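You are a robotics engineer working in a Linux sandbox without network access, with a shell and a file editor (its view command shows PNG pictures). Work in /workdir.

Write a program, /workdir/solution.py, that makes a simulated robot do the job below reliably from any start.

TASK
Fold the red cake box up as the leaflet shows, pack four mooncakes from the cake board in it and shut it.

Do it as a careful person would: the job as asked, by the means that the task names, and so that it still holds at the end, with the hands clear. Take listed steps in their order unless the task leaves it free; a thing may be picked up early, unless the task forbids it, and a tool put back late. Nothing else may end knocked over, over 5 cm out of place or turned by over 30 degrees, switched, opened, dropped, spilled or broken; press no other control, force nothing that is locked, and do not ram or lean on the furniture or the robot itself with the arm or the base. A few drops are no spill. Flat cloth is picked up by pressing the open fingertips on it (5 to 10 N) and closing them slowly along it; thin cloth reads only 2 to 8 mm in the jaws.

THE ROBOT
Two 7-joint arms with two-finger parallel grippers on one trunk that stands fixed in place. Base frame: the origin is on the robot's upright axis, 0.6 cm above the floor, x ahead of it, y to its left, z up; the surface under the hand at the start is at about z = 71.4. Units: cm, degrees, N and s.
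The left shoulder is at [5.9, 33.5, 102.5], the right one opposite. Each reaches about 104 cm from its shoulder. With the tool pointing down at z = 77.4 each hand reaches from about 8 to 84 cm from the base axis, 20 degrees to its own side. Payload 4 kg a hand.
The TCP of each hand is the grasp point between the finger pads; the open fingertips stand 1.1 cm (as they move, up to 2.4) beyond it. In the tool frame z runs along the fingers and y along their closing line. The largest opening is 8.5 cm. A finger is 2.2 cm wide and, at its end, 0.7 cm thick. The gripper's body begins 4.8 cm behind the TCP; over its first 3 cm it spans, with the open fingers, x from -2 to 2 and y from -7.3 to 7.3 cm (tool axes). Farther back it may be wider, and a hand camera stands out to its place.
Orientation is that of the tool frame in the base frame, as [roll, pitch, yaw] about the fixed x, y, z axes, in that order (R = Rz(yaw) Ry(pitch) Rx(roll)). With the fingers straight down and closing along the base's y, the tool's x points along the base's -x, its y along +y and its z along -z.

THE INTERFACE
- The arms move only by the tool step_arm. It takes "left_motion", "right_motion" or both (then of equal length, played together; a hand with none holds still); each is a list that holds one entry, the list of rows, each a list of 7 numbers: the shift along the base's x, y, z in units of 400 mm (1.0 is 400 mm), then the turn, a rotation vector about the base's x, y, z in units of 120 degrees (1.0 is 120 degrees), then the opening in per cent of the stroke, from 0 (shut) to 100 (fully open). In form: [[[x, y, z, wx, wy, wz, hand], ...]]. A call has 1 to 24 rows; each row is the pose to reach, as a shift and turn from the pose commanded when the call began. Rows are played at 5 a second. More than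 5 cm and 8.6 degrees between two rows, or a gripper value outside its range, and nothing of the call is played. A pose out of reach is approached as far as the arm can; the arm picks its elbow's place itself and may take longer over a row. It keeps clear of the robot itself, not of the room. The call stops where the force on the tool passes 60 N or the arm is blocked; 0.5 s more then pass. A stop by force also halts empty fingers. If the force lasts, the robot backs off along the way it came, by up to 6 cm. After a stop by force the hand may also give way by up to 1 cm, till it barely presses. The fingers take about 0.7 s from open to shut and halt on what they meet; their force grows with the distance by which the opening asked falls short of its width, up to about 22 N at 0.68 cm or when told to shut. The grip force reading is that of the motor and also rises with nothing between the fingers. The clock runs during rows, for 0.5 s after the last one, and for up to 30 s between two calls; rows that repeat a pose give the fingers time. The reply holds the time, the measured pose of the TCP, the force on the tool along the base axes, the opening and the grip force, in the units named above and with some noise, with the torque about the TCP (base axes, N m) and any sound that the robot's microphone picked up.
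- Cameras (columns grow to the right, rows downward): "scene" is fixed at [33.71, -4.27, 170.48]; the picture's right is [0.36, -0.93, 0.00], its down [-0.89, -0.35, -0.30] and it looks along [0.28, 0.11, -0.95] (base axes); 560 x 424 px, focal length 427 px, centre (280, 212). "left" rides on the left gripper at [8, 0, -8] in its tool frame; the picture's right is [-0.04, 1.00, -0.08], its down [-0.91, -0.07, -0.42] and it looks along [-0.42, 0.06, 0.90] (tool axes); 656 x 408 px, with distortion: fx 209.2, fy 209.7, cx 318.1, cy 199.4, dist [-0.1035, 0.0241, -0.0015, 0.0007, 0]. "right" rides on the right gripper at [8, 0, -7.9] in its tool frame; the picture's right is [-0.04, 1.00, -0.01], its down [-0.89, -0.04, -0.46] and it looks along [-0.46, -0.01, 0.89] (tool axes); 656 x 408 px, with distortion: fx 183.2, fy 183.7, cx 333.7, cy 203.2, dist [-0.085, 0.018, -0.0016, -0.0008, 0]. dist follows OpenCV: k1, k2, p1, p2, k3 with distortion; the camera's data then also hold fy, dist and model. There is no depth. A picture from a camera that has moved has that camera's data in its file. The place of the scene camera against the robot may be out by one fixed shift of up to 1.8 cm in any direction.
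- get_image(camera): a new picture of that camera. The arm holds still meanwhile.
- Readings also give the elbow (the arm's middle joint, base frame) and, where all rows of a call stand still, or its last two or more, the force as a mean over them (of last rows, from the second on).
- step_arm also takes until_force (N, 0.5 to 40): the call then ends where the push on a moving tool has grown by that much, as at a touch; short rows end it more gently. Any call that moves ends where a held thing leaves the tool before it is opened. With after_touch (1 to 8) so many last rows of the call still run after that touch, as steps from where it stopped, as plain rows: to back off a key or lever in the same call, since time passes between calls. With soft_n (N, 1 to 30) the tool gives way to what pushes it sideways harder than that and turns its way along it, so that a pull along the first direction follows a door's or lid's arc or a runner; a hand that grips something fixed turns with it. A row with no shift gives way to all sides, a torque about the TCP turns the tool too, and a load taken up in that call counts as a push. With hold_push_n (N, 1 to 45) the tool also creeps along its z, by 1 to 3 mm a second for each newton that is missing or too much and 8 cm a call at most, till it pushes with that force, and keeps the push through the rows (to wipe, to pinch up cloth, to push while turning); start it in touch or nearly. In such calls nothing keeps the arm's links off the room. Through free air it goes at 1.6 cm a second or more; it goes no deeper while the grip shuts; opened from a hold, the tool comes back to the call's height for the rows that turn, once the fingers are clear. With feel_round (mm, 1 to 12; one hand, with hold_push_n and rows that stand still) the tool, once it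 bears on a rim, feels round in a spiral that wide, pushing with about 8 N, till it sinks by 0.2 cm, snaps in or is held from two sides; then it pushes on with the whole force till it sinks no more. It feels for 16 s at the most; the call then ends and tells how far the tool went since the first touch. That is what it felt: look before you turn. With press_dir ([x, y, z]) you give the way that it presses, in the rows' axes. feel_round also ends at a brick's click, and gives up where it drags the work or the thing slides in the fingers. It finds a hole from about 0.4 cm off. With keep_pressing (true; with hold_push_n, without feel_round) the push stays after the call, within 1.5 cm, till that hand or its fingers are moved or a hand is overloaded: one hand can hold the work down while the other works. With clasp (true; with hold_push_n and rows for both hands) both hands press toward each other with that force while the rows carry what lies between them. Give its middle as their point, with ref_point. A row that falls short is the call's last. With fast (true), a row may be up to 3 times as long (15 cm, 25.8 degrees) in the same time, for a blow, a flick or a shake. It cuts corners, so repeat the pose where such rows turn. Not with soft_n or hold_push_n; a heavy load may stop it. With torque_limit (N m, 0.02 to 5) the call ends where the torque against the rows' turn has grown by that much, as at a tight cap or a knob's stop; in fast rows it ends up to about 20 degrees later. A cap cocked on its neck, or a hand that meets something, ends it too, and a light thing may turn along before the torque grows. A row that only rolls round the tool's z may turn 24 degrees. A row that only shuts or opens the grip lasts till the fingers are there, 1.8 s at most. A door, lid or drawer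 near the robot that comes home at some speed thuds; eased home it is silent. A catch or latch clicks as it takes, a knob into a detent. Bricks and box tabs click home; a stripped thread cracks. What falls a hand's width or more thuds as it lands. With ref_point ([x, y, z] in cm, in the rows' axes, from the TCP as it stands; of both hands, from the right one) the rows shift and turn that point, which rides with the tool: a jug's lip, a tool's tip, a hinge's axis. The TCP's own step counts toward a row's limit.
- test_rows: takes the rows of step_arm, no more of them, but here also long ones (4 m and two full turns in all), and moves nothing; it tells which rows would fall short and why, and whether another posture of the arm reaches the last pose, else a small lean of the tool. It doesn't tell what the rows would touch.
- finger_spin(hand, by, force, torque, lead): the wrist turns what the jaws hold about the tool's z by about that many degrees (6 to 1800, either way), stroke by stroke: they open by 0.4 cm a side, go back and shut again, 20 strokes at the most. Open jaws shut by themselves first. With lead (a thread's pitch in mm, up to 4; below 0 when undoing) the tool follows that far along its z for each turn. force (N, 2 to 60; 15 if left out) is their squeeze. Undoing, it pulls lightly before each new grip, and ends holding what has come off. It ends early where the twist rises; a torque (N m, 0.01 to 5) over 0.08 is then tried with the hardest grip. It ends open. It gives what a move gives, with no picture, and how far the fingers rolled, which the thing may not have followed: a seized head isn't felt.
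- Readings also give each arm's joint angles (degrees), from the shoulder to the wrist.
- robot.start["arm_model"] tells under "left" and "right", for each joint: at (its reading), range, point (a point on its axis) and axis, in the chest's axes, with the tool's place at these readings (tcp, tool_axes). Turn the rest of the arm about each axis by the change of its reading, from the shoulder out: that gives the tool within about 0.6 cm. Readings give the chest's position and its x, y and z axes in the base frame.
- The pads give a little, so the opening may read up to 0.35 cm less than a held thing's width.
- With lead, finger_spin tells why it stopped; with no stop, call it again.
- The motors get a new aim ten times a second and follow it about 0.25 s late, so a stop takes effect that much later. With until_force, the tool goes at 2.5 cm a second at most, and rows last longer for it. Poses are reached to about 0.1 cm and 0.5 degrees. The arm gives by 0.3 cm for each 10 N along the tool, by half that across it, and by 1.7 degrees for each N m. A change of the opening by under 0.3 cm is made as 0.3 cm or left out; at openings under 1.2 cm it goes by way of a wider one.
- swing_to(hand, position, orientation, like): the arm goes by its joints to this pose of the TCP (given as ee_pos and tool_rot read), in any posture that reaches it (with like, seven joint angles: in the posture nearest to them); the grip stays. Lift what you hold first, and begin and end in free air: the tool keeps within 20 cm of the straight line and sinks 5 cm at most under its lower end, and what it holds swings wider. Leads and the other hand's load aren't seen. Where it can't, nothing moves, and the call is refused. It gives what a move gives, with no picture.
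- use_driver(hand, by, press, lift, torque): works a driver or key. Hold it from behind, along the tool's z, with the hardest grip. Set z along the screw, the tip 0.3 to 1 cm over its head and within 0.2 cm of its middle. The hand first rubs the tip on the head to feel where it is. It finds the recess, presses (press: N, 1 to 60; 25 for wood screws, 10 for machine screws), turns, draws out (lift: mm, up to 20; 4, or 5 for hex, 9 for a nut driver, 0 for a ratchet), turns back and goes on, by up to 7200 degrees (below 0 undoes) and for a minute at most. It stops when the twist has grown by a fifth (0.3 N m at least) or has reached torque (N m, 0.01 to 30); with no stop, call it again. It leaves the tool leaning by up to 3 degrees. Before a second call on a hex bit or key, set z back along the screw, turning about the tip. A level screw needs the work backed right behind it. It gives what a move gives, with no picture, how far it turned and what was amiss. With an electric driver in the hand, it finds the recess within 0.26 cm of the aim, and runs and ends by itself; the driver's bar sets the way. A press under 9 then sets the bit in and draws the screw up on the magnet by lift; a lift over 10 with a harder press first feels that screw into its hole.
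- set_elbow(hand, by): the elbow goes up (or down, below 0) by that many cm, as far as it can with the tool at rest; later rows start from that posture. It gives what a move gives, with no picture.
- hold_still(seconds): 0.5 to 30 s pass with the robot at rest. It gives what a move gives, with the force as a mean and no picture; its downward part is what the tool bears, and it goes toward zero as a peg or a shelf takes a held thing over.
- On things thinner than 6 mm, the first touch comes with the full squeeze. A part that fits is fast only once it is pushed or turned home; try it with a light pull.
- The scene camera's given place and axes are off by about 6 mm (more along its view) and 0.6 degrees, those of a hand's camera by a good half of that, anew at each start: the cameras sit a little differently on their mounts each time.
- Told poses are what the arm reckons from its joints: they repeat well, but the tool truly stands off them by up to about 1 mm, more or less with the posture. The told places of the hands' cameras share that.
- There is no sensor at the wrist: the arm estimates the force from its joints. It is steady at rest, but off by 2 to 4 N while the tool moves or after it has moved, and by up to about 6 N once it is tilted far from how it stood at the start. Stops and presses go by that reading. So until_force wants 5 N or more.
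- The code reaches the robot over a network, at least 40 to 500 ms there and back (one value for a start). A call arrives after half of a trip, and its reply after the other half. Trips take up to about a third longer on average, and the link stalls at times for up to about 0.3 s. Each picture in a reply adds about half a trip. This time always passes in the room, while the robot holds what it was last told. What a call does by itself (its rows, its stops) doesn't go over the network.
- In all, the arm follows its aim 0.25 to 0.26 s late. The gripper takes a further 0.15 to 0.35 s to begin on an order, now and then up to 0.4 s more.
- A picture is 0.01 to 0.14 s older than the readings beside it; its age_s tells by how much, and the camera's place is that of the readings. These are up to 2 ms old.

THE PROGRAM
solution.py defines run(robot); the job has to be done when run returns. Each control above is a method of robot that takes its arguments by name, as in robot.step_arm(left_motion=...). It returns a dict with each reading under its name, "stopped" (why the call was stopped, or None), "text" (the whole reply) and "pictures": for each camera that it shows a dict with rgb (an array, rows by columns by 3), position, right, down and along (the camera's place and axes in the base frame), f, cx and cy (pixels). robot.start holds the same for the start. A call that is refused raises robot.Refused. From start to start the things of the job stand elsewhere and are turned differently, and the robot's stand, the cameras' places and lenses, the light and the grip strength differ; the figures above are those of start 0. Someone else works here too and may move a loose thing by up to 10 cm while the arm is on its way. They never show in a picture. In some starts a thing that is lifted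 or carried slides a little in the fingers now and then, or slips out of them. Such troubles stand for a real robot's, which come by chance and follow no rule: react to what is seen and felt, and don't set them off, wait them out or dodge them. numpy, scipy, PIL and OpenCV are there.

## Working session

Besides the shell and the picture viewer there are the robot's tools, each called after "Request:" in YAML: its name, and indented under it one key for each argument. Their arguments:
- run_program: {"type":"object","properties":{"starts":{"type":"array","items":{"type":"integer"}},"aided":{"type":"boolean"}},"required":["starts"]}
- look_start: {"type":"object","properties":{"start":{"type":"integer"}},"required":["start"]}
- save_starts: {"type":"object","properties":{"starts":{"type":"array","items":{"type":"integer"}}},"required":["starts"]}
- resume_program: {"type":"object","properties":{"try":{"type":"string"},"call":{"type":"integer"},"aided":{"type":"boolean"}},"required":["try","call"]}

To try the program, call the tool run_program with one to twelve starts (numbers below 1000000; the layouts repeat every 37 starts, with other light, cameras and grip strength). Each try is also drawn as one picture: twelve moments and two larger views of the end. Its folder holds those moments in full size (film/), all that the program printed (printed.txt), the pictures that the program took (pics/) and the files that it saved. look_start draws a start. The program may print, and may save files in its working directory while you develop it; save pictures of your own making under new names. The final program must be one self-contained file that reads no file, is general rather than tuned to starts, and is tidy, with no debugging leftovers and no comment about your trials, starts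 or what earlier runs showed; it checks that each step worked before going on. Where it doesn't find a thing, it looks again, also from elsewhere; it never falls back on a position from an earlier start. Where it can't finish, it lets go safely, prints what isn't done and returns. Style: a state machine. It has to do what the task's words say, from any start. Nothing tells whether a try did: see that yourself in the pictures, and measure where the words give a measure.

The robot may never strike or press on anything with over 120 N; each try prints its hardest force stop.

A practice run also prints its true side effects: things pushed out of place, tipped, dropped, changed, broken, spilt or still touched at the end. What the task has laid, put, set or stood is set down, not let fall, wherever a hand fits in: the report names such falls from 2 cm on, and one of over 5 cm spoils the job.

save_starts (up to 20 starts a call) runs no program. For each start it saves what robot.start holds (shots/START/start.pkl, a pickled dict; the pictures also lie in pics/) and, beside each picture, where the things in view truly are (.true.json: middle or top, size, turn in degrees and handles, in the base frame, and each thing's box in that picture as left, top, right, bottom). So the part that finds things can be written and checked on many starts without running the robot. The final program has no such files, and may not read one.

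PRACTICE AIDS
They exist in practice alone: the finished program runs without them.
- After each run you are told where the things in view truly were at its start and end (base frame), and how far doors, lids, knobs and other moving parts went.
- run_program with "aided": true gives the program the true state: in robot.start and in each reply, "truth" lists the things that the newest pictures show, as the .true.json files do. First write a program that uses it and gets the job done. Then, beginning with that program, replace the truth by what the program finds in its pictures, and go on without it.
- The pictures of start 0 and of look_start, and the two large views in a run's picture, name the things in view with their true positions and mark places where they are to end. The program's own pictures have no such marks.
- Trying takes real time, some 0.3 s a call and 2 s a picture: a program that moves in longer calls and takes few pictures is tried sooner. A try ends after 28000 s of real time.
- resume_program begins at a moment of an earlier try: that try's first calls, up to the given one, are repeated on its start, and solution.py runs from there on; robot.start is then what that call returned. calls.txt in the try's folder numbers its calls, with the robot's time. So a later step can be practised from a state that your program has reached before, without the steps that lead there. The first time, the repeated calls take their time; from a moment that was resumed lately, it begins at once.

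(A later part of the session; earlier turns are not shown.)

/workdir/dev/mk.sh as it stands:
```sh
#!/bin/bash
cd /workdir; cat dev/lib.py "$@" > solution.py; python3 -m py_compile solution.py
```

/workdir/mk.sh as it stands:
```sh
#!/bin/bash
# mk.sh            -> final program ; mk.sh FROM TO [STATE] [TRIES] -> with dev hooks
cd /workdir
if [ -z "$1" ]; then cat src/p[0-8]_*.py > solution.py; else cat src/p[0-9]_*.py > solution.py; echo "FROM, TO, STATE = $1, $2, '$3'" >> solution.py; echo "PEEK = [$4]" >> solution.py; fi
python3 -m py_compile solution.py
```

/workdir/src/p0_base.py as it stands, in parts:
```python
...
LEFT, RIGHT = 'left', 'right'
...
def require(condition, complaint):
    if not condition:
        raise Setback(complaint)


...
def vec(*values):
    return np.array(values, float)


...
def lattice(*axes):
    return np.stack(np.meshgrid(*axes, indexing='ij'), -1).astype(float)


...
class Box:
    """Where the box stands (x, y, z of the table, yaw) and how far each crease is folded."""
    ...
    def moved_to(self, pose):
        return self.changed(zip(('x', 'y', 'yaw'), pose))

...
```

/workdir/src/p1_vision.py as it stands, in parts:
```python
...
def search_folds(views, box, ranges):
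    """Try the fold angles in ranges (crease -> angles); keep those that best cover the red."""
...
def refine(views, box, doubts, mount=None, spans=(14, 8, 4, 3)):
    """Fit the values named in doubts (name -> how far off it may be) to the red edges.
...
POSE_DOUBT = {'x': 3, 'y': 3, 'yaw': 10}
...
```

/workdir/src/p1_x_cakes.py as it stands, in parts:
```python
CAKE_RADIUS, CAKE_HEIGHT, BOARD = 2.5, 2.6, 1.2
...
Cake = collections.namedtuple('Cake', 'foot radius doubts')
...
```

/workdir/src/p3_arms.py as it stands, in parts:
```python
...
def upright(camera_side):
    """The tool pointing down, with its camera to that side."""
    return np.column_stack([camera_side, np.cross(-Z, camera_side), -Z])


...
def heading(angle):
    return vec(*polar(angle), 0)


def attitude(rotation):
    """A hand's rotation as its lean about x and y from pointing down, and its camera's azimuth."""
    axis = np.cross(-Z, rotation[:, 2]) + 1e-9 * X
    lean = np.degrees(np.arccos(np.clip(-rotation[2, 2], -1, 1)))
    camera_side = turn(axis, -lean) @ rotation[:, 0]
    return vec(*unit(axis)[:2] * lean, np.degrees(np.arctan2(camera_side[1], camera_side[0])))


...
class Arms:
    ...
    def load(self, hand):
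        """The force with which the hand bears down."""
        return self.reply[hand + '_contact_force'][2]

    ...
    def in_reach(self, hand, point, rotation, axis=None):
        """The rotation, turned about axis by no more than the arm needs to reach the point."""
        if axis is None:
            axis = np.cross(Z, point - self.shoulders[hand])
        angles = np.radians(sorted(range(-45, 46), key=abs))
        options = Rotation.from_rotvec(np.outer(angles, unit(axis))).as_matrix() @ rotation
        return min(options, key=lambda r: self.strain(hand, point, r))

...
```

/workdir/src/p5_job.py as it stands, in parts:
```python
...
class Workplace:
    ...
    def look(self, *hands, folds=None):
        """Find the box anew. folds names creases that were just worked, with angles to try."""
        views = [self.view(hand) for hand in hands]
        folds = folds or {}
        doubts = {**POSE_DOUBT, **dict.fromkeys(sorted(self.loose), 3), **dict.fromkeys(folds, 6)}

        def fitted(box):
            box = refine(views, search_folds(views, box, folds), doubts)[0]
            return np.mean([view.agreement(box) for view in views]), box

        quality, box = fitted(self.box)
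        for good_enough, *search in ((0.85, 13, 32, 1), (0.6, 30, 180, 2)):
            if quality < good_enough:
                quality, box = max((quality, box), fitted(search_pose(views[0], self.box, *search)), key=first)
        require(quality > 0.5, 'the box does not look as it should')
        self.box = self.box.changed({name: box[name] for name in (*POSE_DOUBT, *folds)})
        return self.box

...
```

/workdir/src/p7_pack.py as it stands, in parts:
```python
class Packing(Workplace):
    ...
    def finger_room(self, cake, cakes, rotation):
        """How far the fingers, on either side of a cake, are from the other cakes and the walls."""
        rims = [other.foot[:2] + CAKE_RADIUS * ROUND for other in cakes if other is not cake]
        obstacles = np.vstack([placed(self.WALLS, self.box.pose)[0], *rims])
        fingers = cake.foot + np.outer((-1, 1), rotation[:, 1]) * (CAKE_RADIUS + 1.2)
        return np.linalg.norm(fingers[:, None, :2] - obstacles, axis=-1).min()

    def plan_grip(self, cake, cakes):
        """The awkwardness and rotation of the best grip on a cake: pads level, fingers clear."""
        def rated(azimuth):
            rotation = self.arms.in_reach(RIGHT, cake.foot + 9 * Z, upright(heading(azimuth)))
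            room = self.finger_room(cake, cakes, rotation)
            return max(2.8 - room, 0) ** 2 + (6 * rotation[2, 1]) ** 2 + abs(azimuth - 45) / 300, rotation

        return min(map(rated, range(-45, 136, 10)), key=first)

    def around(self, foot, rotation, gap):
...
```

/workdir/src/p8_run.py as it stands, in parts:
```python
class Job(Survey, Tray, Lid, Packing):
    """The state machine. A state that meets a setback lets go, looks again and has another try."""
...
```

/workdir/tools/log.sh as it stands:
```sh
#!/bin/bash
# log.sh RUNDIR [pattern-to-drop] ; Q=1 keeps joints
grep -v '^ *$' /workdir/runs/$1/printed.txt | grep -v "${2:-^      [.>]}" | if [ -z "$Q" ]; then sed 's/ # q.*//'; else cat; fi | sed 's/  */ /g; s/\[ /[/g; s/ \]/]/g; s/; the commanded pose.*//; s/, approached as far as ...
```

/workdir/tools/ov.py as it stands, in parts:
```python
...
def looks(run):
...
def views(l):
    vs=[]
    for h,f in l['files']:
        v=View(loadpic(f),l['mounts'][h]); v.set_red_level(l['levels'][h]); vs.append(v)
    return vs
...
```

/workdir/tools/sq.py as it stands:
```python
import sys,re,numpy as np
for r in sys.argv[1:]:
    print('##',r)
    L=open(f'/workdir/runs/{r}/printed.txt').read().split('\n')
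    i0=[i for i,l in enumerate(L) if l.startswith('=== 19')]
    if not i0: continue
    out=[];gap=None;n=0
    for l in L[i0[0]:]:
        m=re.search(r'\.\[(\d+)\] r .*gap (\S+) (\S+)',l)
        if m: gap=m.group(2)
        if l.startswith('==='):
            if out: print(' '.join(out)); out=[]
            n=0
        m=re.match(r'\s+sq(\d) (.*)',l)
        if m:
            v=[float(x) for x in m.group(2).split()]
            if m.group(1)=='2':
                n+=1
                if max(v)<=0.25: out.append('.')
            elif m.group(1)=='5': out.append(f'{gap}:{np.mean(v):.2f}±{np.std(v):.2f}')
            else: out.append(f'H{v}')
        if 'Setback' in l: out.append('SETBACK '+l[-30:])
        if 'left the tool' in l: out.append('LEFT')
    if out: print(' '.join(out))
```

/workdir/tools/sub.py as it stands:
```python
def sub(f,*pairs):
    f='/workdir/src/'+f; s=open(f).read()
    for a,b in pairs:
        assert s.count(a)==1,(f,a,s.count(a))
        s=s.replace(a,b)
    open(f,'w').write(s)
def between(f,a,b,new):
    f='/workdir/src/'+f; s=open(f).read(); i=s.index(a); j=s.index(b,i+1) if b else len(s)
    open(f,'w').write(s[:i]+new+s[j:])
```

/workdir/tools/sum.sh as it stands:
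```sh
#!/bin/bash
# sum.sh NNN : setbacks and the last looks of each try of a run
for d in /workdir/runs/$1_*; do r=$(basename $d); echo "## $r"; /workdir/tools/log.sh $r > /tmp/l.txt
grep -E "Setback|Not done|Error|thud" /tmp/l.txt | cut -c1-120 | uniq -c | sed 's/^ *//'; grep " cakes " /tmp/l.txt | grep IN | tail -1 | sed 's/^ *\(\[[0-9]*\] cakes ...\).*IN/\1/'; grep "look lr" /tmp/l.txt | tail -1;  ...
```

```bash
cd /workdir && n=$(grep -n "Setback at" runs/095_start142/printed.txt | head -1 | cut -d: -f1); sed -n "$((n-62)),$((n+14))p" runs/095_start142/printed.txt | grep -v "sq[258]" | sed 's/ # q.*//; s/  */ /g; s/\[ /[/g; s/ \]/]/g' | cut -c1-170 | awk 'NR<9 || NR>18'
```

```text
 .[429] r [-3.1 3.5 1.1] give [0.09 -0.01 0.04] gap 4.75 2.5 F [0 -1 2]
 .[430] r [-3.2 3.5 1.1] give [0.04 -0.07 -0.05] gap 5.56 0.0 F [0 -1 -1]
 .[431] r [-2.9 2.6 9.1] give [0. 0. 0.03] gap 5.56 0.0 F [-1 -2 -1]
=== 19 pack the cakes (after call 431)
 .[432] l [-32.9 -3.4 25.6] give [0.05 0.09 -0.07] gap 0.0 56.8 F [0 -1 0]
 [433] look l [60.1 9.9 -70.9] err [-0.01 0.11] 0.5 ag [0.95] 
 .[434] r [4.1 -0.1 16.9] give [0.07 -0.07 -0.1] gap 0.0 52.6 F [1 -1 -2]
 [435] cakes 2/4 [-0.1 0. -0.] dD0.0 [0.4 -0.3 -0.1] dD-0.6 IN [-3.1 3.4 1.7]
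 .[452] r [23.7 19.2 2.5] give [-0.01 -0.04 0.01] gap 5.36 0.4 F [0 -2 1]
 .[460] r [23.6 19.2 2.5] give [-0.02 -0.06 0.02] gap 5.36 0.5 F [0 -2 1]
 .[467] r [23.7 19.2 2.5] give [0.03 -0.03 0.02] gap 5.24 0.1 F [1 -2 1]
 .[470] r [23.6 19.2 2.5] give [-0.01 -0.06 0.01] gap 5.24 0.5 F [0 -1 0]
 .[478] r [23.7 19.2 2.5] give [0. -0.08 0.03] gap 5.17 0.0 F [0 -1 1]
 .[485] r [23.6 19.2 2.5] give [-0.08 -0.06 0.01] gap 5.17 0.8 F [1 -3 0]
 .[492] r [23.7 19.2 4.8] give [0.01 -0.04 -0.11] gap 5.17 0.1 F [1 -1 -2]
 .[501] r [23.7 19.1 5.1] give [0.01 -0.07 0.01] gap 6.25 0.1 F [1 0 -3]
 .[502] r [23.7 19.1 2.7] give [-0.01 -0.05 -0.03] gap 6.25 0.0 F [0 0 0]
 .[503] r [23.7 19.3 2.5] give [0.01 0.01 0.02] gap 5.04 0.0 F [-1 -1 0]
 .[506] r [23.7 19.2 2.5] give [0.04 -0.04 0.01] gap 5.08 0.0 F [-1 0 0]
 .[509] r [23.5 19.2 2.5] give [-0.11 -0.06 0.01] gap 5.08 0.6 F [0 -1 2]
 .[516] r [23.7 19.2 4.8] give [-0.01 -0.04 -0.04] gap 5.04 0.0 F [1 -2 -1]
 .[525] r [23.7 19.1 5.1] give [-0.01 -0.04 -0.03] gap 6.25 0.0 F [1 -2 -1]
 .[526] r [23.7 19.2 2.7] give [0.01 0.01 -0.05] gap 6.25 0.0 F [1 -2 -2]
 .[527] r [23.6 19.2 2.5] give [-0.07 -0.03 0.01] gap 4.97 1.3 F [2 -3 0]
 .[534] r [23.6 19.3 4.8] give [-0.02 -0.02 -0.08] gap 4.97 1.0 F [-1 -1 -3]
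 .[536] r [13. 3.5 6.7] give [-0.02 -0.07 0.02] gap 4.91 0.0 F [2 0 -1]
 [537] look l [60.1 9.9 -70.7] err [0.03 0.11] 0.6 ag [0.96] 
 .[538] r [3.2 3.6 6.3] give [0.04 0.05 0.09] gap 4.91 0.2 F [1 -2 -2]
 [539] look l [60.1 9.9 -70.7] err [-0.02 0.09] 0.6 ag [0.94] 
Setback at "pack the cakes": the cake is not between the fingers
 .[548] r [3.3 3.5 6.3] give [0.08 -0.03 -0.01] gap 5.72 0.0 F [1 -2 -1]
 .[549] r [3.5 3. 16.7] give [0.04 -0.06 0.05] gap 5.72 0.0 F [2 -1 -2]
=== 19 pack the cakes (after call 549)
 .[550] l [-32.9 -3.3 25.6] give [0.02 0.1 -0.09] gap 0.0 56.4 F [-1 -1 1]
 [551] look l [60.1 9.9 -70.7] err [0.02 0.1] 0.5 ag [0.95] 
 .[552] r [4. 0. 17.] give [0.01 0.04 0.02] gap 0.0 56.8 F [0 -2 -1]
 [553] cakes 2/4 [-0.1 0. -0.] dD0.0 [-0.3 0.9 0.7] dD-0.5 IN [-3.2 3.4 1.7]
 .[554] r [26.9 -7.6 22.] give [-0.02 -0.12 -0.04] gap 0.0 56.2 F [0 -2 -4]
 [555] cakes 2/4 [-0.3 -0.3 0.7] dD-0.6 [0. 0.3 -0.] dD-0.1 IN [-3.2 3.4 1.7]
 .[556] r [12.8 2. 10.5] give [0.13 0.01 0.] gap 8.51 0.0 F [0 -2 -1]
 [557] cakes 2/4 [-0. 0.4 0.7] dD-0.6 [0.4 -0.3 -0.1] dD-0.4 IN [-3.2 3.4 1.7]
 .[558] r [12.1 2.5 5.] give [-0.04 -0.03 0.03] gap 6.52 0.2 F [1 -1 -2]
 [559] cakes 1/4 [0. 0.5 0.7] dD-0.7 IN [-3.2 3.4 1.7]
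 .[560] r [12.1 2.5 1.8] give [0. -0. 0.] gap 6.19 0.0 F [1 0 -2]
```

```bash
cd /workdir && cat tools/grips.py; cat > /tmp/two.py <<'E'
import sys; sys.argv=sys.argv[:1]+sys.argv[1:]; runs=sys.argv[1:]; __name__='x'
exec(open('/workdir/tools/ov.py').read())
E={1:[],2:[]}
for run in runs:
    for l in looks(run):
        folds=(l.get('kw') or {}).get('folds')
        if not folds: continue
        vs=views(l); doubts={**POSE_DOUBT, **dict.fromkeys(sorted(l['loose']), 3), **dict.fromkeys(folds, 6)}
        prior=Box(**l['prior']); b1=Box(**l['fit'])
        b2=refine(vs,search_folds(vs,prior.moved_to(b1.pose),folds),doubts)[0]
        for k in folds:
            t=l['ang'].get(k,np.nan)
            if np.isfinite(t): E[1].append(b1[k]-t); E[2].append(b2[k]-t)
            if abs(b1[k]-b2[k])>8: print(run,l['n'],k,'%.0f -> %.0f true %.0f'%(b1[k],b2[k],t),flush=True)
for k,e in E.items(): print(k,len(e),np.sqrt(np.mean(np.square(e))),np.sort(np.abs(e))[-6:])
E
(python3 /tmp/two.py 095_start145 095_start120 095_start129 095_start118 > /tmp/a.txt &) ; python3 /tmp/two.py 092_start145 095_start142 095_start111 095_start123 095_start147; sleep 5; cat /tmp/a.txt
```

```text
import sys,re,glob
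for d in sorted(sum([glob.glob(f'/workdir/runs/{a}*') for a in sys.argv[1:]],[])):
    L=open(d+'/printed.txt').read().split('\n'); on=False; seq=[]; print('##',d.split('/')[-1]); shut=0
    for l in L:
        if l.startswith('==='): on='19 pack' in l
        if not on: continue
        if '!!' in l: seq.append('!!')
        m=re.match(r'\s+\.\[(\d+)\] r \[(.*?)\] give .* gap (\S+) (\S+)',l)
        if m:
            z=float(m[2].split()[2]); x=float(m[2].split()[0])
            if float(m[3])==0: shut=m[4]
            if z<3.2 and abs(x)>8: seq.append(f'{m[3]}/{m[4]}')
            elif seq: print('  shut',shut,len(seq),' '.join(seq[-7:]),'->',m[3],m[4]); seq=[]
092_start145 307 left wing 63 -> 86 true nan
095_start142 222 front 55 -> 45 true 47
095_start142 222 inner 29 -> 43 true 37
095_start111 55 left back ear -0 -> -20 true -19
095_start123 208 inner 3 -> 18 true 19
095_start147 116 right front ear 90 -> 76 true 90
095_start147 349 flap 60 -> 40 true nan
1 105 4.073002159428588 [ 9.2  10.62 12.19 14.82 15.69 18.31]
2 105 3.5635039129988475 [ 7.83  9.19 10.53 12.42 14.43 14.82]
095_start145 312 left wing 63 -> 85 true nan
095_start120 208 inner 59 -> 45 true 42
095_start120 300 left wing 62 -> 85 true 93
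095_start129 54 left front ear 0 -> -23 true -19
095_start129 54 left back ear -2 -> -20 true nan
095_start129 241 rim 87 -> 29 true 90
095_start129 676 flap 46 -> 90 true nan
1 86 5.959641962368687 [ 8.64  9.22 16.9  19.68 29.51 30.81]
2 86 7.75921884134306 [ 6.61  7.52  8.64  9.22 29.42 60.8 ]
```

```bash
cd /workdir && cat > /tmp/e.py <<'E'
exec(open('tools/sub.py').read())
sub('p5_job.py',
('''        require(quality > 0.5, 'the box does not look as it should')
''', '''        if folds:
            quality, box = max((quality, box), fitted(self.box.moved_to(box.pose)), key=first)
        require(quality > 0.5, 'the box does not look as it should')
'''))
sub('p7_pack.py',
('''        fingers = cake.foot + np.outer((-1, 1), rotation[:, 1]) * (CAKE_RADIUS + 1.2)
''', '''        fingers = cake.foot + lattice([0], vec(-1, 1) * (CAKE_RADIUS + 1.2), [0, -2]).reshape(-1, 3) @ rotation.T
'''),
('''        def rated(azimuth):
            rotation = self.arms.in_reach(RIGHT, cake.foot + 9 * Z, upright(heading(azimuth)))
            room = self.finger_room(cake, cakes, rotation)
            return max(2.8 - room, 0) ** 2 + (6 * rotation[2, 1]) ** 2 + abs(azimuth - 45) / 300, rotation

        return min(map(rated, range(-45, 136, 10)), key=first)
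''', '''        def rated(azimuth, level):
            above, plumb = cake.foot + 9 * Z, upright(heading(azimuth))
            rotation = self.arms.in_reach(RIGHT, above, plumb, plumb[:, 1]) if level else plumb
            rotation = self.arms.in_reach(RIGHT, above, rotation)
            faults = vec(max(2.8 - self.finger_room(cake, cakes, rotation), 0), *rotation[2, :2] * (2, 6))
            return faults @ faults + abs(azimuth - 45) / 300, rotation

        return min((rated(azimuth, level) for azimuth in range(-45, 136, 10) for level in (False, True)), key=first)
'''))
E
python3 /tmp/e.py; grep -n "def lattice" -A3 src/p0_base.py
sed -i "s/^        for k in folds:/        ag=lambda b: np.mean([v.agreement(b) for v in vs])\n        if ag(b1)>=ag(b2): b2=b1\n        for k in folds:/" /tmp/two.py
(python3 /tmp/two.py 095_start145 095_start120 095_start129  095_start147 095_start142 > /tmp/a.txt &) 
cat > /tmp/pg.py <<'E'
import glob,pickle,json
exec(''.join(open(f).read() for f in sorted(glob.glob('/workdir/src/p[0-8]_*.py'))))
class R: pass
for s in range(37):
    r=R(); r.start=pickle.load(open(f'/workdir/shots/{s}/start.pkl','rb'))
    t=json.load(open(glob.glob(f'/workdir/shots/{s}/pics/*scene.true.json')[0])); t=t.get('things',t) if isinstance(t,dict) else t
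    cakes=[Cake(vec(*q['centre'][:2],q['foot_top_z'][0]),2.4,0) for q in t if q['name']=='mooncake']
    job=Job(r); job.box=Box(x=50,y=16,z=72,yaw=-80); out=[]
    while cakes:
        c=min(cakes,key=lambda c: job.plan_grip(c,cakes)[0]+np.linalg.norm(c.foot-job.box.origin)/40)
        a,rot=job.plan_grip(c,cakes); room=job.finger_room(c,cakes,rot)
        if a>0.3: out.append('%s lean %.0f roll %.0f room %.1f az %.0f'%(np.round(c.foot[:2]),*np.degrees(np.arcsin(rot[2,:2])),room,attitude(rot)[2]))
        cakes=[k for k in cakes if k is not c]
    if out: print(s,'; '.join(out))
E
python3 /tmp/pg.py; sleep 60; cat /tmp/a.txt
```

```text
68:def lattice(*axes):
69-    return np.stack(np.meshgrid(*axes, indexing='ij'), -1).astype(float)
70-
71-
1 [ 81. -15.] lean 15 roll -0 room 29.8 az 25
5 [ 84. -11.] lean 21 roll 0 room 29.9 az 15
31 [79. -4.] lean 17 roll -0 room 2.7 az 25; [ 87. -12.] lean 47 roll 2 room 2.3 az 66; [86. -6.] lean 27 roll 0 room 28.1 az 25
36 [81. -3.] lean 21 roll -0 room 3.3 az 35; [ 82. -19.] lean 14 roll 0 room 6.8 az 15; [ 88. -10.] lean 28 roll -0 room 31.7 az 15
095_start145 312 left wing 63 -> 85 true nan
095_start120 208 inner 59 -> 45 true 42
095_start120 300 left wing 62 -> 85 true 93
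095_start129 54 left front ear 0 -> -23 true -19
095_start129 54 left back ear -2 -> -20 true nan
095_start129 241 rim 87 -> 29 true 90
095_start147 116 right front ear 90 -> 76 true 90
095_start147 349 flap 60 -> 40 true nan
095_start142 222 front 55 -> 45 true 47
095_start142 222 inner 29 -> 43 true 37
1 109 5.769466193776432 [12.19 14.82 16.9  19.68 29.51 30.81]
2 109 7.37351143903188 [ 9.22 12.42 14.43 14.82 29.42 60.8 ]
```

```bash
cd /workdir && cat > /tmp/e.py <<'E'
exec(open('tools/sub.py').read())
sub('p5_job.py',
('''            quality, box = max((quality, box), fitted(self.box.moved_to(box.pose)), key=first)
''', '''            quality, box = fitted(self.box.moved_to(box.pose))
'''))
E
python3 /tmp/e.py; grep "^=== 19" runs/095_start142/printed.txt | head -1; ./mk.sh 19 20 "095_start142:19:20"
```

```text
=== 19 pack the cakes (after call 356)
```

Request:
resume_program:
  try: "095_start142"
  call: 356
  aided: true

```text
start 142: the program ran to its end; ended at 1432 s after 418 calls; force stops 0; side effects: none; picture: runs/096_start142/film.png
truly, at the start (base frame, cm): red cake box middle [64.0, 21.0, 72.0], turned 36.0 degrees; mooncake middle [87.4, -12.2, 74.5], turned 177.0 degrees; red cake box inside top [63.9, 21.2, 72.1], turned 36.0 degrees; mooncake middle [79.4, -4.5, 74.5], turned -68.0 degrees; mooncake middle [85.9, -6.2, 74.5], turned -21.0 degrees; mooncake middle [77.9, -15.9, 74.5], turned 171.0 degrees; red cake box back wall middle [57.9, 29.4, 72.0], turned to -0.0 degrees (shut 90.0, open 0.0); red cake box left back ear middle [50.1, 23.6, 72.0], turned to 0.0 degrees (shut 90.0, open 0.0); red cake box lid middle [52.2, 37.3, 72.0], turned to 0.0 degrees (shut 90.0, open 0.0); red cake box left lid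 wing middle [44.9, 32.4, 72.0], turned to 0.0 degrees (shut 90.0, open 0.0); red cake box right back ear middle [65.9, 35.1, 72.0], turned to 0.0 degrees (shut 90.0, open 0.0); red cake box left side middle [56.1, 15.3, 72.0], turned to 0.0 degrees (shut 90.0, open 0.0); red cake box right lid wing middle [59.2, 42.8, 72.0], turned to 0.0 degrees (shut 90.0, open 0.0); red cake box right side middle [72.0, 26.8, 72.0], turned to 0.0 degrees (shut 90.0, open 0.0); red cake box lid flap middle [46.7, 44.9, 72.0], turned to 0.0 degrees (shut 90.0, open 0.0); red cake box front wall middle [70.1, 12.7, 72.0], turned to -0.0 degrees (shut 90.0, open 0.0)
truly, at the end (base frame, cm): red cake box middle [60.1, 9.7, 72.0], turned -69.0 degrees; red cake box inside top [60.3, 9.8, 72.1], turned -69.0 degrees; red cake box left lid wing middle [57.9, 16.5, 74.7], turned to 93.0 degrees (shut 90.0, open 0.0); red cake box right side middle [62.8, 2.5, 74.1], turned to 89.0 degrees (shut 90.0, open 0.0); red cake box right lid wing middle [63.0, 3.2, 74.7], turned to 92.6 degrees (shut 90.0, open 0.0); red cake box left side middle [57.4, 16.8, 74.1], turned to 89.7 degrees (shut 90.0, open 0.0); red cake box wall top middle [52.8, 6.9, 76.3], turned to 85.3 degrees (shut 90.0, open 0.0); red cake box lid middle [60.8, 9.9, 76.3], turned to 92.5 degrees (shut 90.0, open 0.0); red cake box lid flap middle [53.5, 7.2, 74.7], turned to 86.8 degrees (shut 90.0, open 0.0); red cake box inner wall middle [53.1, 7.0, 74.2], turned to 93.7 degrees (shut 90.0, open 0.0); red cake box front wall middle [52.4, 6.8, 74.1], turned to 89.3 degrees (shut 90.0, open 0.0); red cake box back wall middle [67.8, 12.6, 74.1], turned to 87.0 degrees (shut 90.0, open 0.0); cake board middle [83.5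, -8.7, 72.4], turned 10.0 degrees; cake box leaflet middle [102.3, 38.8, 85.1], turned -60.0 degrees
truly, parts that move: red cake box back wall turns from 90 (shut) to 0 (open) degrees: -0 at the start, -0.8 to 90.6 on the way, 87 at the end; red cake box left back ear turns from 90 (shut) to 0 (open) degrees: 0 at the start, -60.3 to 159.4 on the way, 89.3 at the end; red cake box lid turns from 90 (shut) to 0 (open) degrees: 0 at the start, -0.9 to 92.5 on the way, 92.5 at the end; red cake box left lid wing turns from 90 (shut) to 0 (open) degrees: 0 at the start, 0 to 159.9 on the way, 93 at the end; red cake box right back ear turns from 90 (shut) to 0 (open) degrees: 0 at the start, -28.6 to 159.1 on the way, 89.3 at the end; red cake box left side turns from 90 (shut) to 0 (open) degrees: 0 at the start, 0 to 155.1 on the way, 89.7 at the end; red cake box right lid wing turns from 90 (shut) to 0 (open) degrees: 0 at the start, 0 to 159.7 on the way, 92.6 at the end; red cake box right side turns from 90 (shut) to 0 (open) degrees: 0 at the start, 0 to 146.9 on the way, 89 at the end
```

```bash
cd /workdir; W=300 tools/sum.sh 096; for d in runs/096_*; do grep '!!' $d/printed.txt | grep -v "heard\|as was asked" | cut -c1-170; done; python3 tools/sq.py $(cd runs; ls -d 096_*) | sed 's/\. /./g; s/±....//g'
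```

```text
## 096_start142
[745] cakes 4/4 [-3.3 3.4 1.7] [3.3 3.4 1.7] [-2.4 -3.8 1.7] [3.3 -3.1 1.7]
 [774] look lr [60.1 9.7 -68.6] err [-0. 0.] 0.7 ag [0.99 0.98 0.99 0.98] ba=84/nan li=95/92 fl=90/87 
## 096_start142
...............4.75:0.42 .4.72:1.12 H[0.5] H[1.3]
.............4.91:0.10 ...4.72:0.88 H[0.7] H[1.4]
.............4.88:0.72 H[0.0, 0.1, 0.0, 0.1, 0.2, 0.1, 0.1, 0.0] 4.84:1.02 H[0.2, 0.0, 0.0, 0.0, 0.0, 0.1, 0.0, 0.1] 4.84:1.34 H[0.0, 0.0, 0.0, 0.1, 0.0, 0.0, 0.0, 0.0] 4.81:2.04 H[1.8] H[2.0]
................4.81:0.52 4.75:1.64 H[1.6] H[1.6]
```

```bash
cd /workdir; awk '/^=== 19/{k++} k==3' runs/096_start142/printed.txt | grep -v "sq[258]" | sed 's/ el .*//; s/  */ /g; s/\[ /[/g; s/ \]/]/g' | cut -c1-170 | awk 'NR>4 && (NR<20 || NR>40)'
```

```text
 [533] cakes 3/4 [-0.1 -0. -0.] dD-0.0 [-0.1 0.1 -0.] dD0.0 [0.4 -0.3 -0.1] dD-0.5 IN [-3.2 3.5 1.7] [3.3 3.5 1.7]
 .[534] r [26.9 -7.3 22.] give [-0.07 0.13 0.04] gap 0.0 42.0 F [2 -1 -1] # q [2 44 -29 62 20 79 153]
 [535] cakes 3/4 [-0. 0.3 -0.] dD-0.1 [-0. 0. -0.] dD-0.2 [0.4 0.1 -0.1] dD-0.5 IN [-3.2 3.5 1.7] [3.3 3.5 1.7]
 .[536] r [23.7 19.7 11.3] give [-0.03 0.07 -0.01] gap 8.51 0.0 F [0 -4 -1] # q [21 70 7 31 -5 53 -3]
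 [537] cakes 2/4 [-0. 0. -0.1] dD-0.4 [0. -0.1 -0.1] dD-0.4 IN [-3.2 3.5 1.7] [3.3 3.5 1.7]
 .[538] r [24.1 19.3 11.7] give [0.15 0.06 -0.06] gap 8.51 0.0 F [0 -1 1] # q [43 78 44 33 4 53 -79]
 [539] cakes 2/4 [0.1 -0.1 -0.1] dD-0.4 [0. -0. -0.1] dD-0.3 IN [-3.2 3.5 1.7] [3.3 3.5 1.7]
 .[540] r [21. 16.7 6.3] give [0.06 0.1 0.1] gap 6.52 0.1 F [1 -1 -1] # q [50 79 45 42 4 47 -85]
 [541] cakes 2/4 [0.3 -0.1 -0.1] dD-0.5 [0.1 -0. -0.1] dD-0.4 IN [-3.2 3.5 1.7] [3.3 3.5 1.7]
 .[542] r [23.9 19.3 2.9] give [-0.01 0.1 0.04] gap 6.19 0.0 F [1 -2 -1] # q [44 85 45 32 4 49 -85]
 .[543] r [24.1 19.4 2.8] give [0.03 0.08 0.01] gap 5.4 0.1 F [1 -2 -1] # q [44 85 45 32 4 49 -85]
 .[546] r [24.1 19.4 2.8] give [0.03 0.08 0.02] gap 5.33 0.1 F [2 -2 -1] # q [44 85 45 32 4 49 -85]
 .[549] r [24.1 19.4 2.8] give [0.03 0.08 0.02] gap 5.33 0.1 F [2 -2 -1] # q [44 85 45 32 4 49 -85]
 .[552] r [24.1 19.4 2.8] give [0.03 0.08 0.02] gap 5.33 0.1 F [1 -2 -1] # q [44 85 45 32 4 49 -85]
 .[555] r [24.1 19.4 2.7] give [0.02 0.08 0.01] gap 5.2 0.0 F [1 -2 -1] # q [44 85 45 32 4 49 -85]
 .[643] r [24.1 19.4 5.1] give [0.04 0.09 0.01] gap 4.81 1.8 F [1 -2 0] # q [44 82 44 33 4 50 -83]
 .[645] r [13.1 -2.8 7.6] give [0.06 0.1 0.1] gap 4.81 1.7 F [-1 0 0] # q [22 57 -14 60 13 64 29]
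 [646] look l [60.1 9.9 -70.7] err [0.02 0.12] 0.7 ag [0.97] 
 .[647] r [-3.1 -2.8 7.1] give [0.05 0.09 0.06] gap 4.81 2.0 F [2 -2 -1] # q [38 64 -13 44 12 72 18]
 [648] look l [60.1 10. -70.9] err [-0.04 0.13] 0.5 ag [0.94] 
 .[650] r [-3.2 -2.9 1.1] give [0.01 0.09 0.08] gap 4.72 0.1 F [0 -1 0] # q [38 68 -12 47 12 66 17]
 .[651] r [-3.2 -2.9 1.1] give [0.02 0.08 0.08] gap 5.53 0.0 F [0 -2 0] # q [38 68 -12 47 12 66 17]
 .[652] r [-3.2 -3. 9.] give [0.01 -0.03 0.03] gap 5.53 0.0 F [1 -1 -2] # q [38 63 -13 43 12 75 18]
```

```bash
cd /workdir && ./mk.sh && cp solution.py v/final_097.py && wc -l solution.py && grep -n -i "truth\|pickle\|open(\|debug" solution.py; ls runs | sed 's/.*start//' | sort -n | uniq | tail -12 | tr '\n' ' '
```

```text
1648 solution.py
132 133 140 141 142 143 144 145 146 147 148 149 
```

Request:
run_program:
  starts: [150,151,152,153,154,155,156,157,158,159,160,161]

```text
start 150: the program ran to its end; ended at 1154 s after 666 calls; force stops 0; side effects: none; picture: runs/097_start150/film.png
truly, at the start (base frame, cm): red cake box middle [50.6, 17.9, 72.5], turned -81.0 degrees; mooncake middle [62.1, -9.0, 74.9], turned -99.0 degrees; red cake box inside top [50.7, 17.9, 72.6], turned -81.0 degrees; mooncake middle [54.9, -10.9, 74.9], turned -44.0 degrees; mooncake middle [66.7, -15.9, 74.9], turned -87.0 degrees; mooncake middle [60.3, -18.1, 74.9], turned -10.0 degrees; red cake box left back ear middle [59.1, 29.2, 72.5], turned to 0.0 degrees (shut 90.0, open 0.0); red cake box back wall middle [60.7, 19.5, 72.5], turned to -0.0 degrees (shut 90.0, open 0.0); red cake box left side middle [49.0, 27.5, 72.5], turned to 0.0 degrees (shut 90.0, open 0.0); cake board middle [60.1, -13.5, 72.9], turned -56.0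 degrees; red cake box left lid wing middle [69.3, 29.9, 72.5], turned to 0.0 degrees (shut 90.0, open 0.0); red cake box lid middle [70.4, 21.1, 72.5], turned to 0.0 degrees (shut 90.0, open 0.0); red cake box right back ear middle [62.3, 9.9, 72.5], turned to 0.0 degrees (shut 90.0, open 0.0); red cake box right side middle [52.1, 8.2, 72.5], turned to 0.0 degrees (shut 90.0, open 0.0); red cake box left front ear middle [38.6, 25.8, 72.5], turned to -0.0 degrees (shut 90.0, open 0.0); red cake box front wall middle [40.4, 16.2, 72.5], turned to -0.0 degrees (shut 90.0, open 0.0)
truly, at the end (base frame, cm): red cake box middle [46.1, 11.1, 72.5], turned -82.0 degrees; red cake box inside top [46.3, 11.1, 72.6], turned -82.0 degrees; red cake box left lid wing middle [45.6, 18.2, 75.1], turned to 92.4 degrees (shut 90.0, open 0.0); red cake box right lid wing middle [47.5, 4.0, 75.1], turned to 89.3 degrees (shut 90.0, open 0.0); red cake box right side middle [47.1, 3.5, 74.7], turned to 89.4 degrees (shut 90.0, open 0.0); red cake box left side middle [45.1, 18.7, 74.7], turned to 90.0 degrees (shut 90.0, open 0.0); cake board middle [60.1, -13.5, 72.9], turned -56.0 degrees; red cake box lid middle [46.8, 11.2, 76.7], turned to 93.2 degrees (shut 90.0, open 0.0); red cake box wall top middle [38.3, 10.0, 76.8], turned to 88.7 degrees (shut 90.0, open 0.0); red cake box lid flap middle [39.1, 10.1, 75.0], turned to 86.2 degrees (shut 90.0, open 0.0); red cake box inner wall middle [38.7, 10.1, 74.7], turned to 90.4 degrees (shut 90.0, open 0.0); red cake box front wall middle [38.0, 10.0, 74.7], turned to 89.3 degrees (shut 90.0, open 0.0); red cake box back wall middle [54.3, 12.2, 74.7], turned to 87.1 degrees (shut 90.0, open 0.0)
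truly, parts that move: red cake box left back ear turns from 90 (shut) to 0 (open) degrees: 0 at the start, -55.2 to 160.6 on the way, 89.3 at the end; red cake box back wall turns from 90 (shut) to 0 (open) degrees: -0 at the start, -0.8 to 90.6 on the way, 87.1 at the end; red cake box left side turns from 90 (shut) to 0 (open) degrees: 0 at the start, 0 to 153.5 on the way, 90 at the end; red cake box left lid wing turns from 90 (shut) to 0 (open) degrees: 0 at the start, 0 to 159.8 on the way, 92.4 at the end; red cake box lid turns from 90 (shut) to 0 (open) degrees: 0 at the start, -0.9 to 93.2 on the way, 93.2 at the end; red cake box right back ear turns from 90 (shut) to 0 (open) degrees: 0 at the start, -55.1 to 158.3 on the way, 89.3 at the end; red cake box right side turns from 90 (shut) to 0 (open) degrees: 0 at the start, 0 to 153.5 on the way, 89.4 at the end; red cake box left front ear turns from 90 (shut) to 0 (open) degrees: -0 at the start, -55.2 to 159.4 on the way, 89.5 at the end
The box is folded, packed and shut.

start 151: the program ran to its end; ended at 1137 s after 656 calls; force stops 0; side effects: none; picture: runs/097_start151/film.png
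truly, at the start (base frame, cm): red cake box middle [48.3, 9.9, 71.8], turned -78.0 degrees; mooncake middle [59.0, -23.4, 74.0], turned 123.0 degrees; red cake box inside top [48.4, 10.0, 71.9], turned -78.0 degrees; mooncake middle [64.5, -17.4, 74.0], turned -84.0 degrees; mooncake middle [56.7, -10.2, 74.0], turned 100.0 degrees; mooncake middle [55.2, -17.3, 74.0], turned 57.0 degrees; cake board middle [59.6, -17.2, 72.2], turned 54.0 degrees; red cake box front wall middle [38.1, 7.8, 71.8], turned to -0.0 degrees (shut 90.0, open 0.0); red cake box left side middle [46.2, 19.5, 71.8], turned to 0.0 degrees (shut 90.0, open 0.0); red cake box wall top middle [35.7, 7.2, 71.8], turned to -0.0 degrees (shut 90.0, open 0.0); red cake box left front ear middle [35.9, 17.3, 71.8], turned to -0.0 degrees (shut 90.0, open 0.0); red cake box right side middle [50.3, 0.3, 71.8], turned to 0.0 degrees (shut 90.0, open 0.0); red cake box inner wall middle [33.3, 6.7, 71.8], turned to 0.0 degrees (shut 90.0, open 0.0); red cake box right front ear middle [40.0, -1.9, 71.8], turned to -0.0 degrees (shut 90.0, open 0.0); red cake box back wall middle [58.3, 12.1, 71.8], turned to -0.0 degrees (shut 90.0, open 0.0); red cake box left back ear middle [56.2, 21.6, 71.8], turned to 0.0 degrees (shut 90.0, open 0.0)
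truly, at the end (base frame, cm): red cake box inside top [46.1, 8.8, 71.9], turned -87.0 degrees; red cake box left side middle [45.6, 16.4, 73.9], turned to 90.3 degrees (shut 90.0, open 0.0); red cake box right side middle [46.3, 1.1, 73.9], turned to 89.3 degrees (shut 90.0, open 0.0); red cake box left lid wing middle [46.1, 15.9, 74.3], turned to 92.9 degrees (shut 90.0, open 0.0); red cake box right lid wing middle [46.7, 1.6, 74.3], turned to 91.1 degrees (shut 90.0, open 0.0); cake board middle [59.6, -17.2, 72.2], turned 54.0 degrees; red cake box lid middle [46.6, 8.8, 75.9], turned to 94.0 degrees (shut 90.0, open 0.0); red cake box wall top middle [38.1, 8.4, 76.1], turned to 85.6 degrees (shut 90.0, open 0.0); red cake box lid flap middle [38.9, 8.5, 74.0], turned to 85.5 degrees (shut 90.0, open 0.0); red cake box inner wall middle [38.5, 8.4, 74.0], turned to 93.4 degrees (shut 90.0, open 0.0); red cake box front wall middle [37.7, 8.4, 73.9], turned to 89.3 degrees (shut 90.0, open 0.0); red cake box back wall middle [54.2, 9.2, 73.9], turned to 87.2 degrees (shut 90.0, open 0.0)
truly, parts that move: red cake box front wall turns from 90 (shut) to 0 (open) degrees: -0 at the start, -0 to 90.7 on the way, 89.3 at the end; red cake box left side turns from 90 (shut) to 0 (open) degrees: 0 at the start, 0 to 157.1 on the way, 90.3 at the end; red cake box wall top turns from 90 (shut) to 0 (open) degrees: -0 at the start, -0 to 89.5 on the way, 85.6 at the end; red cake box left front ear turns from 90 (shut) to 0 (open) degrees: -0 at the start, -66.9 to 158.5 on the way, 89.5 at the end; red cake box right side turns from 90 (shut) to 0 (open) degrees: 0 at the start, 0 to 153.2 on the way, 89.3 at the end; red cake box inner wall turns from 90 (shut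) to 0 (open) degrees: 0 at the start, 0 to 133.9 on the way, 93.4 at the end; red cake box right front ear turns from 90 (shut) to 0 (open) degrees: -0 at the start, -54 to 159.1 on the way, 89.5 at the end; red cake box back wall turns from 90 (shut) to 0 (open) degrees: -0 at the start, -0.5 to 90.6 on the way, 87.2 at the end
The box is folded, packed and shut.

start 152: the program ran to its end; ended at 361 s after 192 calls; force stops 0; side effects: none; picture: runs/097_start152/film.png
truly, at the start (base frame, cm): red cake box middle [43.1, 14.8, 73.1], turned -49.0 degrees; mooncake middle [54.6, -25.5, 75.5], turned -68.0 degrees; red cake box inside top [43.2, 14.9, 73.2], turned -49.0 degrees; mooncake middle [48.9, -31.7, 75.5], turned -96.0 degrees; mooncake middle [47.5, -15.8, 75.5], turned -77.0 degrees; mooncake middle [41.9, -21.3, 75.5], turned -8.0 degrees; cake board middle [49.1, -23.5, 73.5], turned -44.0 degrees; red cake box right side middle [49.5, 7.4, 73.1], turned to 0.0 degrees (shut 90.0, open 0.0); red cake box right front ear middle [41.6, 0.5, 73.1], turned to -0.0 degrees (shut 90.0, open 0.0); red cake box front wall middle [35.3, 8.0, 73.1], turned to -0.0 degrees (shut 90.0, open 0.0); red cake box wall top middle [33.4, 6.4, 73.1], turned to -0.0 degrees (shut 90.0, open 0.0); red cake box right back ear middle [57.3, 14.2, 73.1], turned to 0.0 degrees (shut 90.0, open 0.0); red cake box inner wall middle [31.6, 4.8, 73.1], turned to -0.0 degrees (shut 90.0, open 0.0); red cake box back wall middle [50.9, 21.6, 73.1], turned to -0.0 degrees (shut 90.0, open 0.0); red cake box left side middle [36.6, 22.2, 73.1], turned to 0.0 degrees (shut 90.0, open 0.0); red cake box left front ear middle [28.7, 15.3, 73.1],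 turned to -0.0 degrees (shut 90.0, open 0.0)
truly, at the end (base frame, cm): red cake box middle [45.4, 13.0, 73.1], turned -45.0 degrees; mooncake middle [54.6, -25.5, 75.5], turned -68.0 degrees; red cake box inside top [45.5, 13.1, 73.2], turned -45.0 degrees; mooncake middle [48.9, -31.7, 75.5], turned -96.0 degrees; mooncake middle [47.5, -15.8, 75.5], turned -77.0 degrees; mooncake middle [41.9, -21.3, 75.5], turned -8.0 degrees; red cake box left back ear middle [45.8, 27.1, 73.1], turned to 0.1 degrees (shut 90.0, open 0.0); red cake box right front ear middle [44.8, -1.4, 73.1], turned to 0.0 degrees (shut 90.0, open 0.0); red cake box left lid wing middle [53.7, 33.6, 73.1], turned to 0.0 degrees (shut 90.0, open 0.0); red cake box right side middle [52.3, 6.0, 73.1], turned to 0.1 degrees (shut 90.0, open 0.0); red cake box left side middle [38.5, 19.9, 73.1], turned to 0.8 degrees (shut 90.0, open 0.0); red cake box back wall middle [52.7, 20.2, 73.1], turned to 0.0 degrees (shut 90.0, open 0.0); cake board middle [49.1, -23.5, 73.5], turned -44.0 degrees; red cake box wall top middle [36.3, 4.0, 73.1], turned to -0.0 degrees (shut 90.0, open 0.0); red cake box front wall middle [38.0, 5.7, 73.1], turned to 0.1 degrees (shut 90.0, open 0.0); red cake box lid middle [59.7, 27.1, 73.1], turned to -0.0 degrees (shut 90.0, open 0.0)
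truly, parts that move: red cake box right side turns from 90 (shut) to 0 (open) degrees: 0 at the start, 0 to 0.1 on the way, 0.1 at the end; red cake box right front ear turns from 90 (shut) to 0 (open) degrees: -0 at the start, -0 to -0 on the way, 0 at the end; red cake box front wall turns from 90 (shut) to 0 (open) degrees: -0 at the start, -0 to 0.1 on the way, 0.1 at the end; red cake box wall top turns from 90 (shut) to 0 (open) degrees: -0 at the start, -0 to -0 on the way, -0 at the end; red cake box right back ear turns from 90 (shut) to 0 (open) degrees: 0 at the start, 0 to 0.1 on the way, 0.1 at the end; red cake box inner wall turns from 90 (shut) to 0 (open) degrees: -0 at the start, -0 to -0 on the way, -0 at the end; red cake box back wall turns from 90 (shut) to 0 (open) degrees: -0 at the start, -0 to -0 on the way, 0 at the end; red cake box left side turns from 90 (shut) to 0 (open) degrees: 0 at the start, 0 to 8.5 on the way, 0.8 at the end
Setback at "fold one side up": the left side is not up
Setback at "fold one side up": the left side is not up
Setback at "fold one side up": the left side is not up
Setback at "fold one side up": the left side is not up
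Setback at "fold one side up": the left side is not up
Not done: fold one side up; turn the box to the hands; fold the other side up; fold the right front ear in; fold the right back ear in; fold the left front ear in; fold the left back ear in; make room for the front; fold the front wall up; roll the inner wall in; make room for the lid; raise the lid; fold the left wing in; fold the right wing in; fold the flap; bring the box to the cakes; pack the cakes; shut the lid

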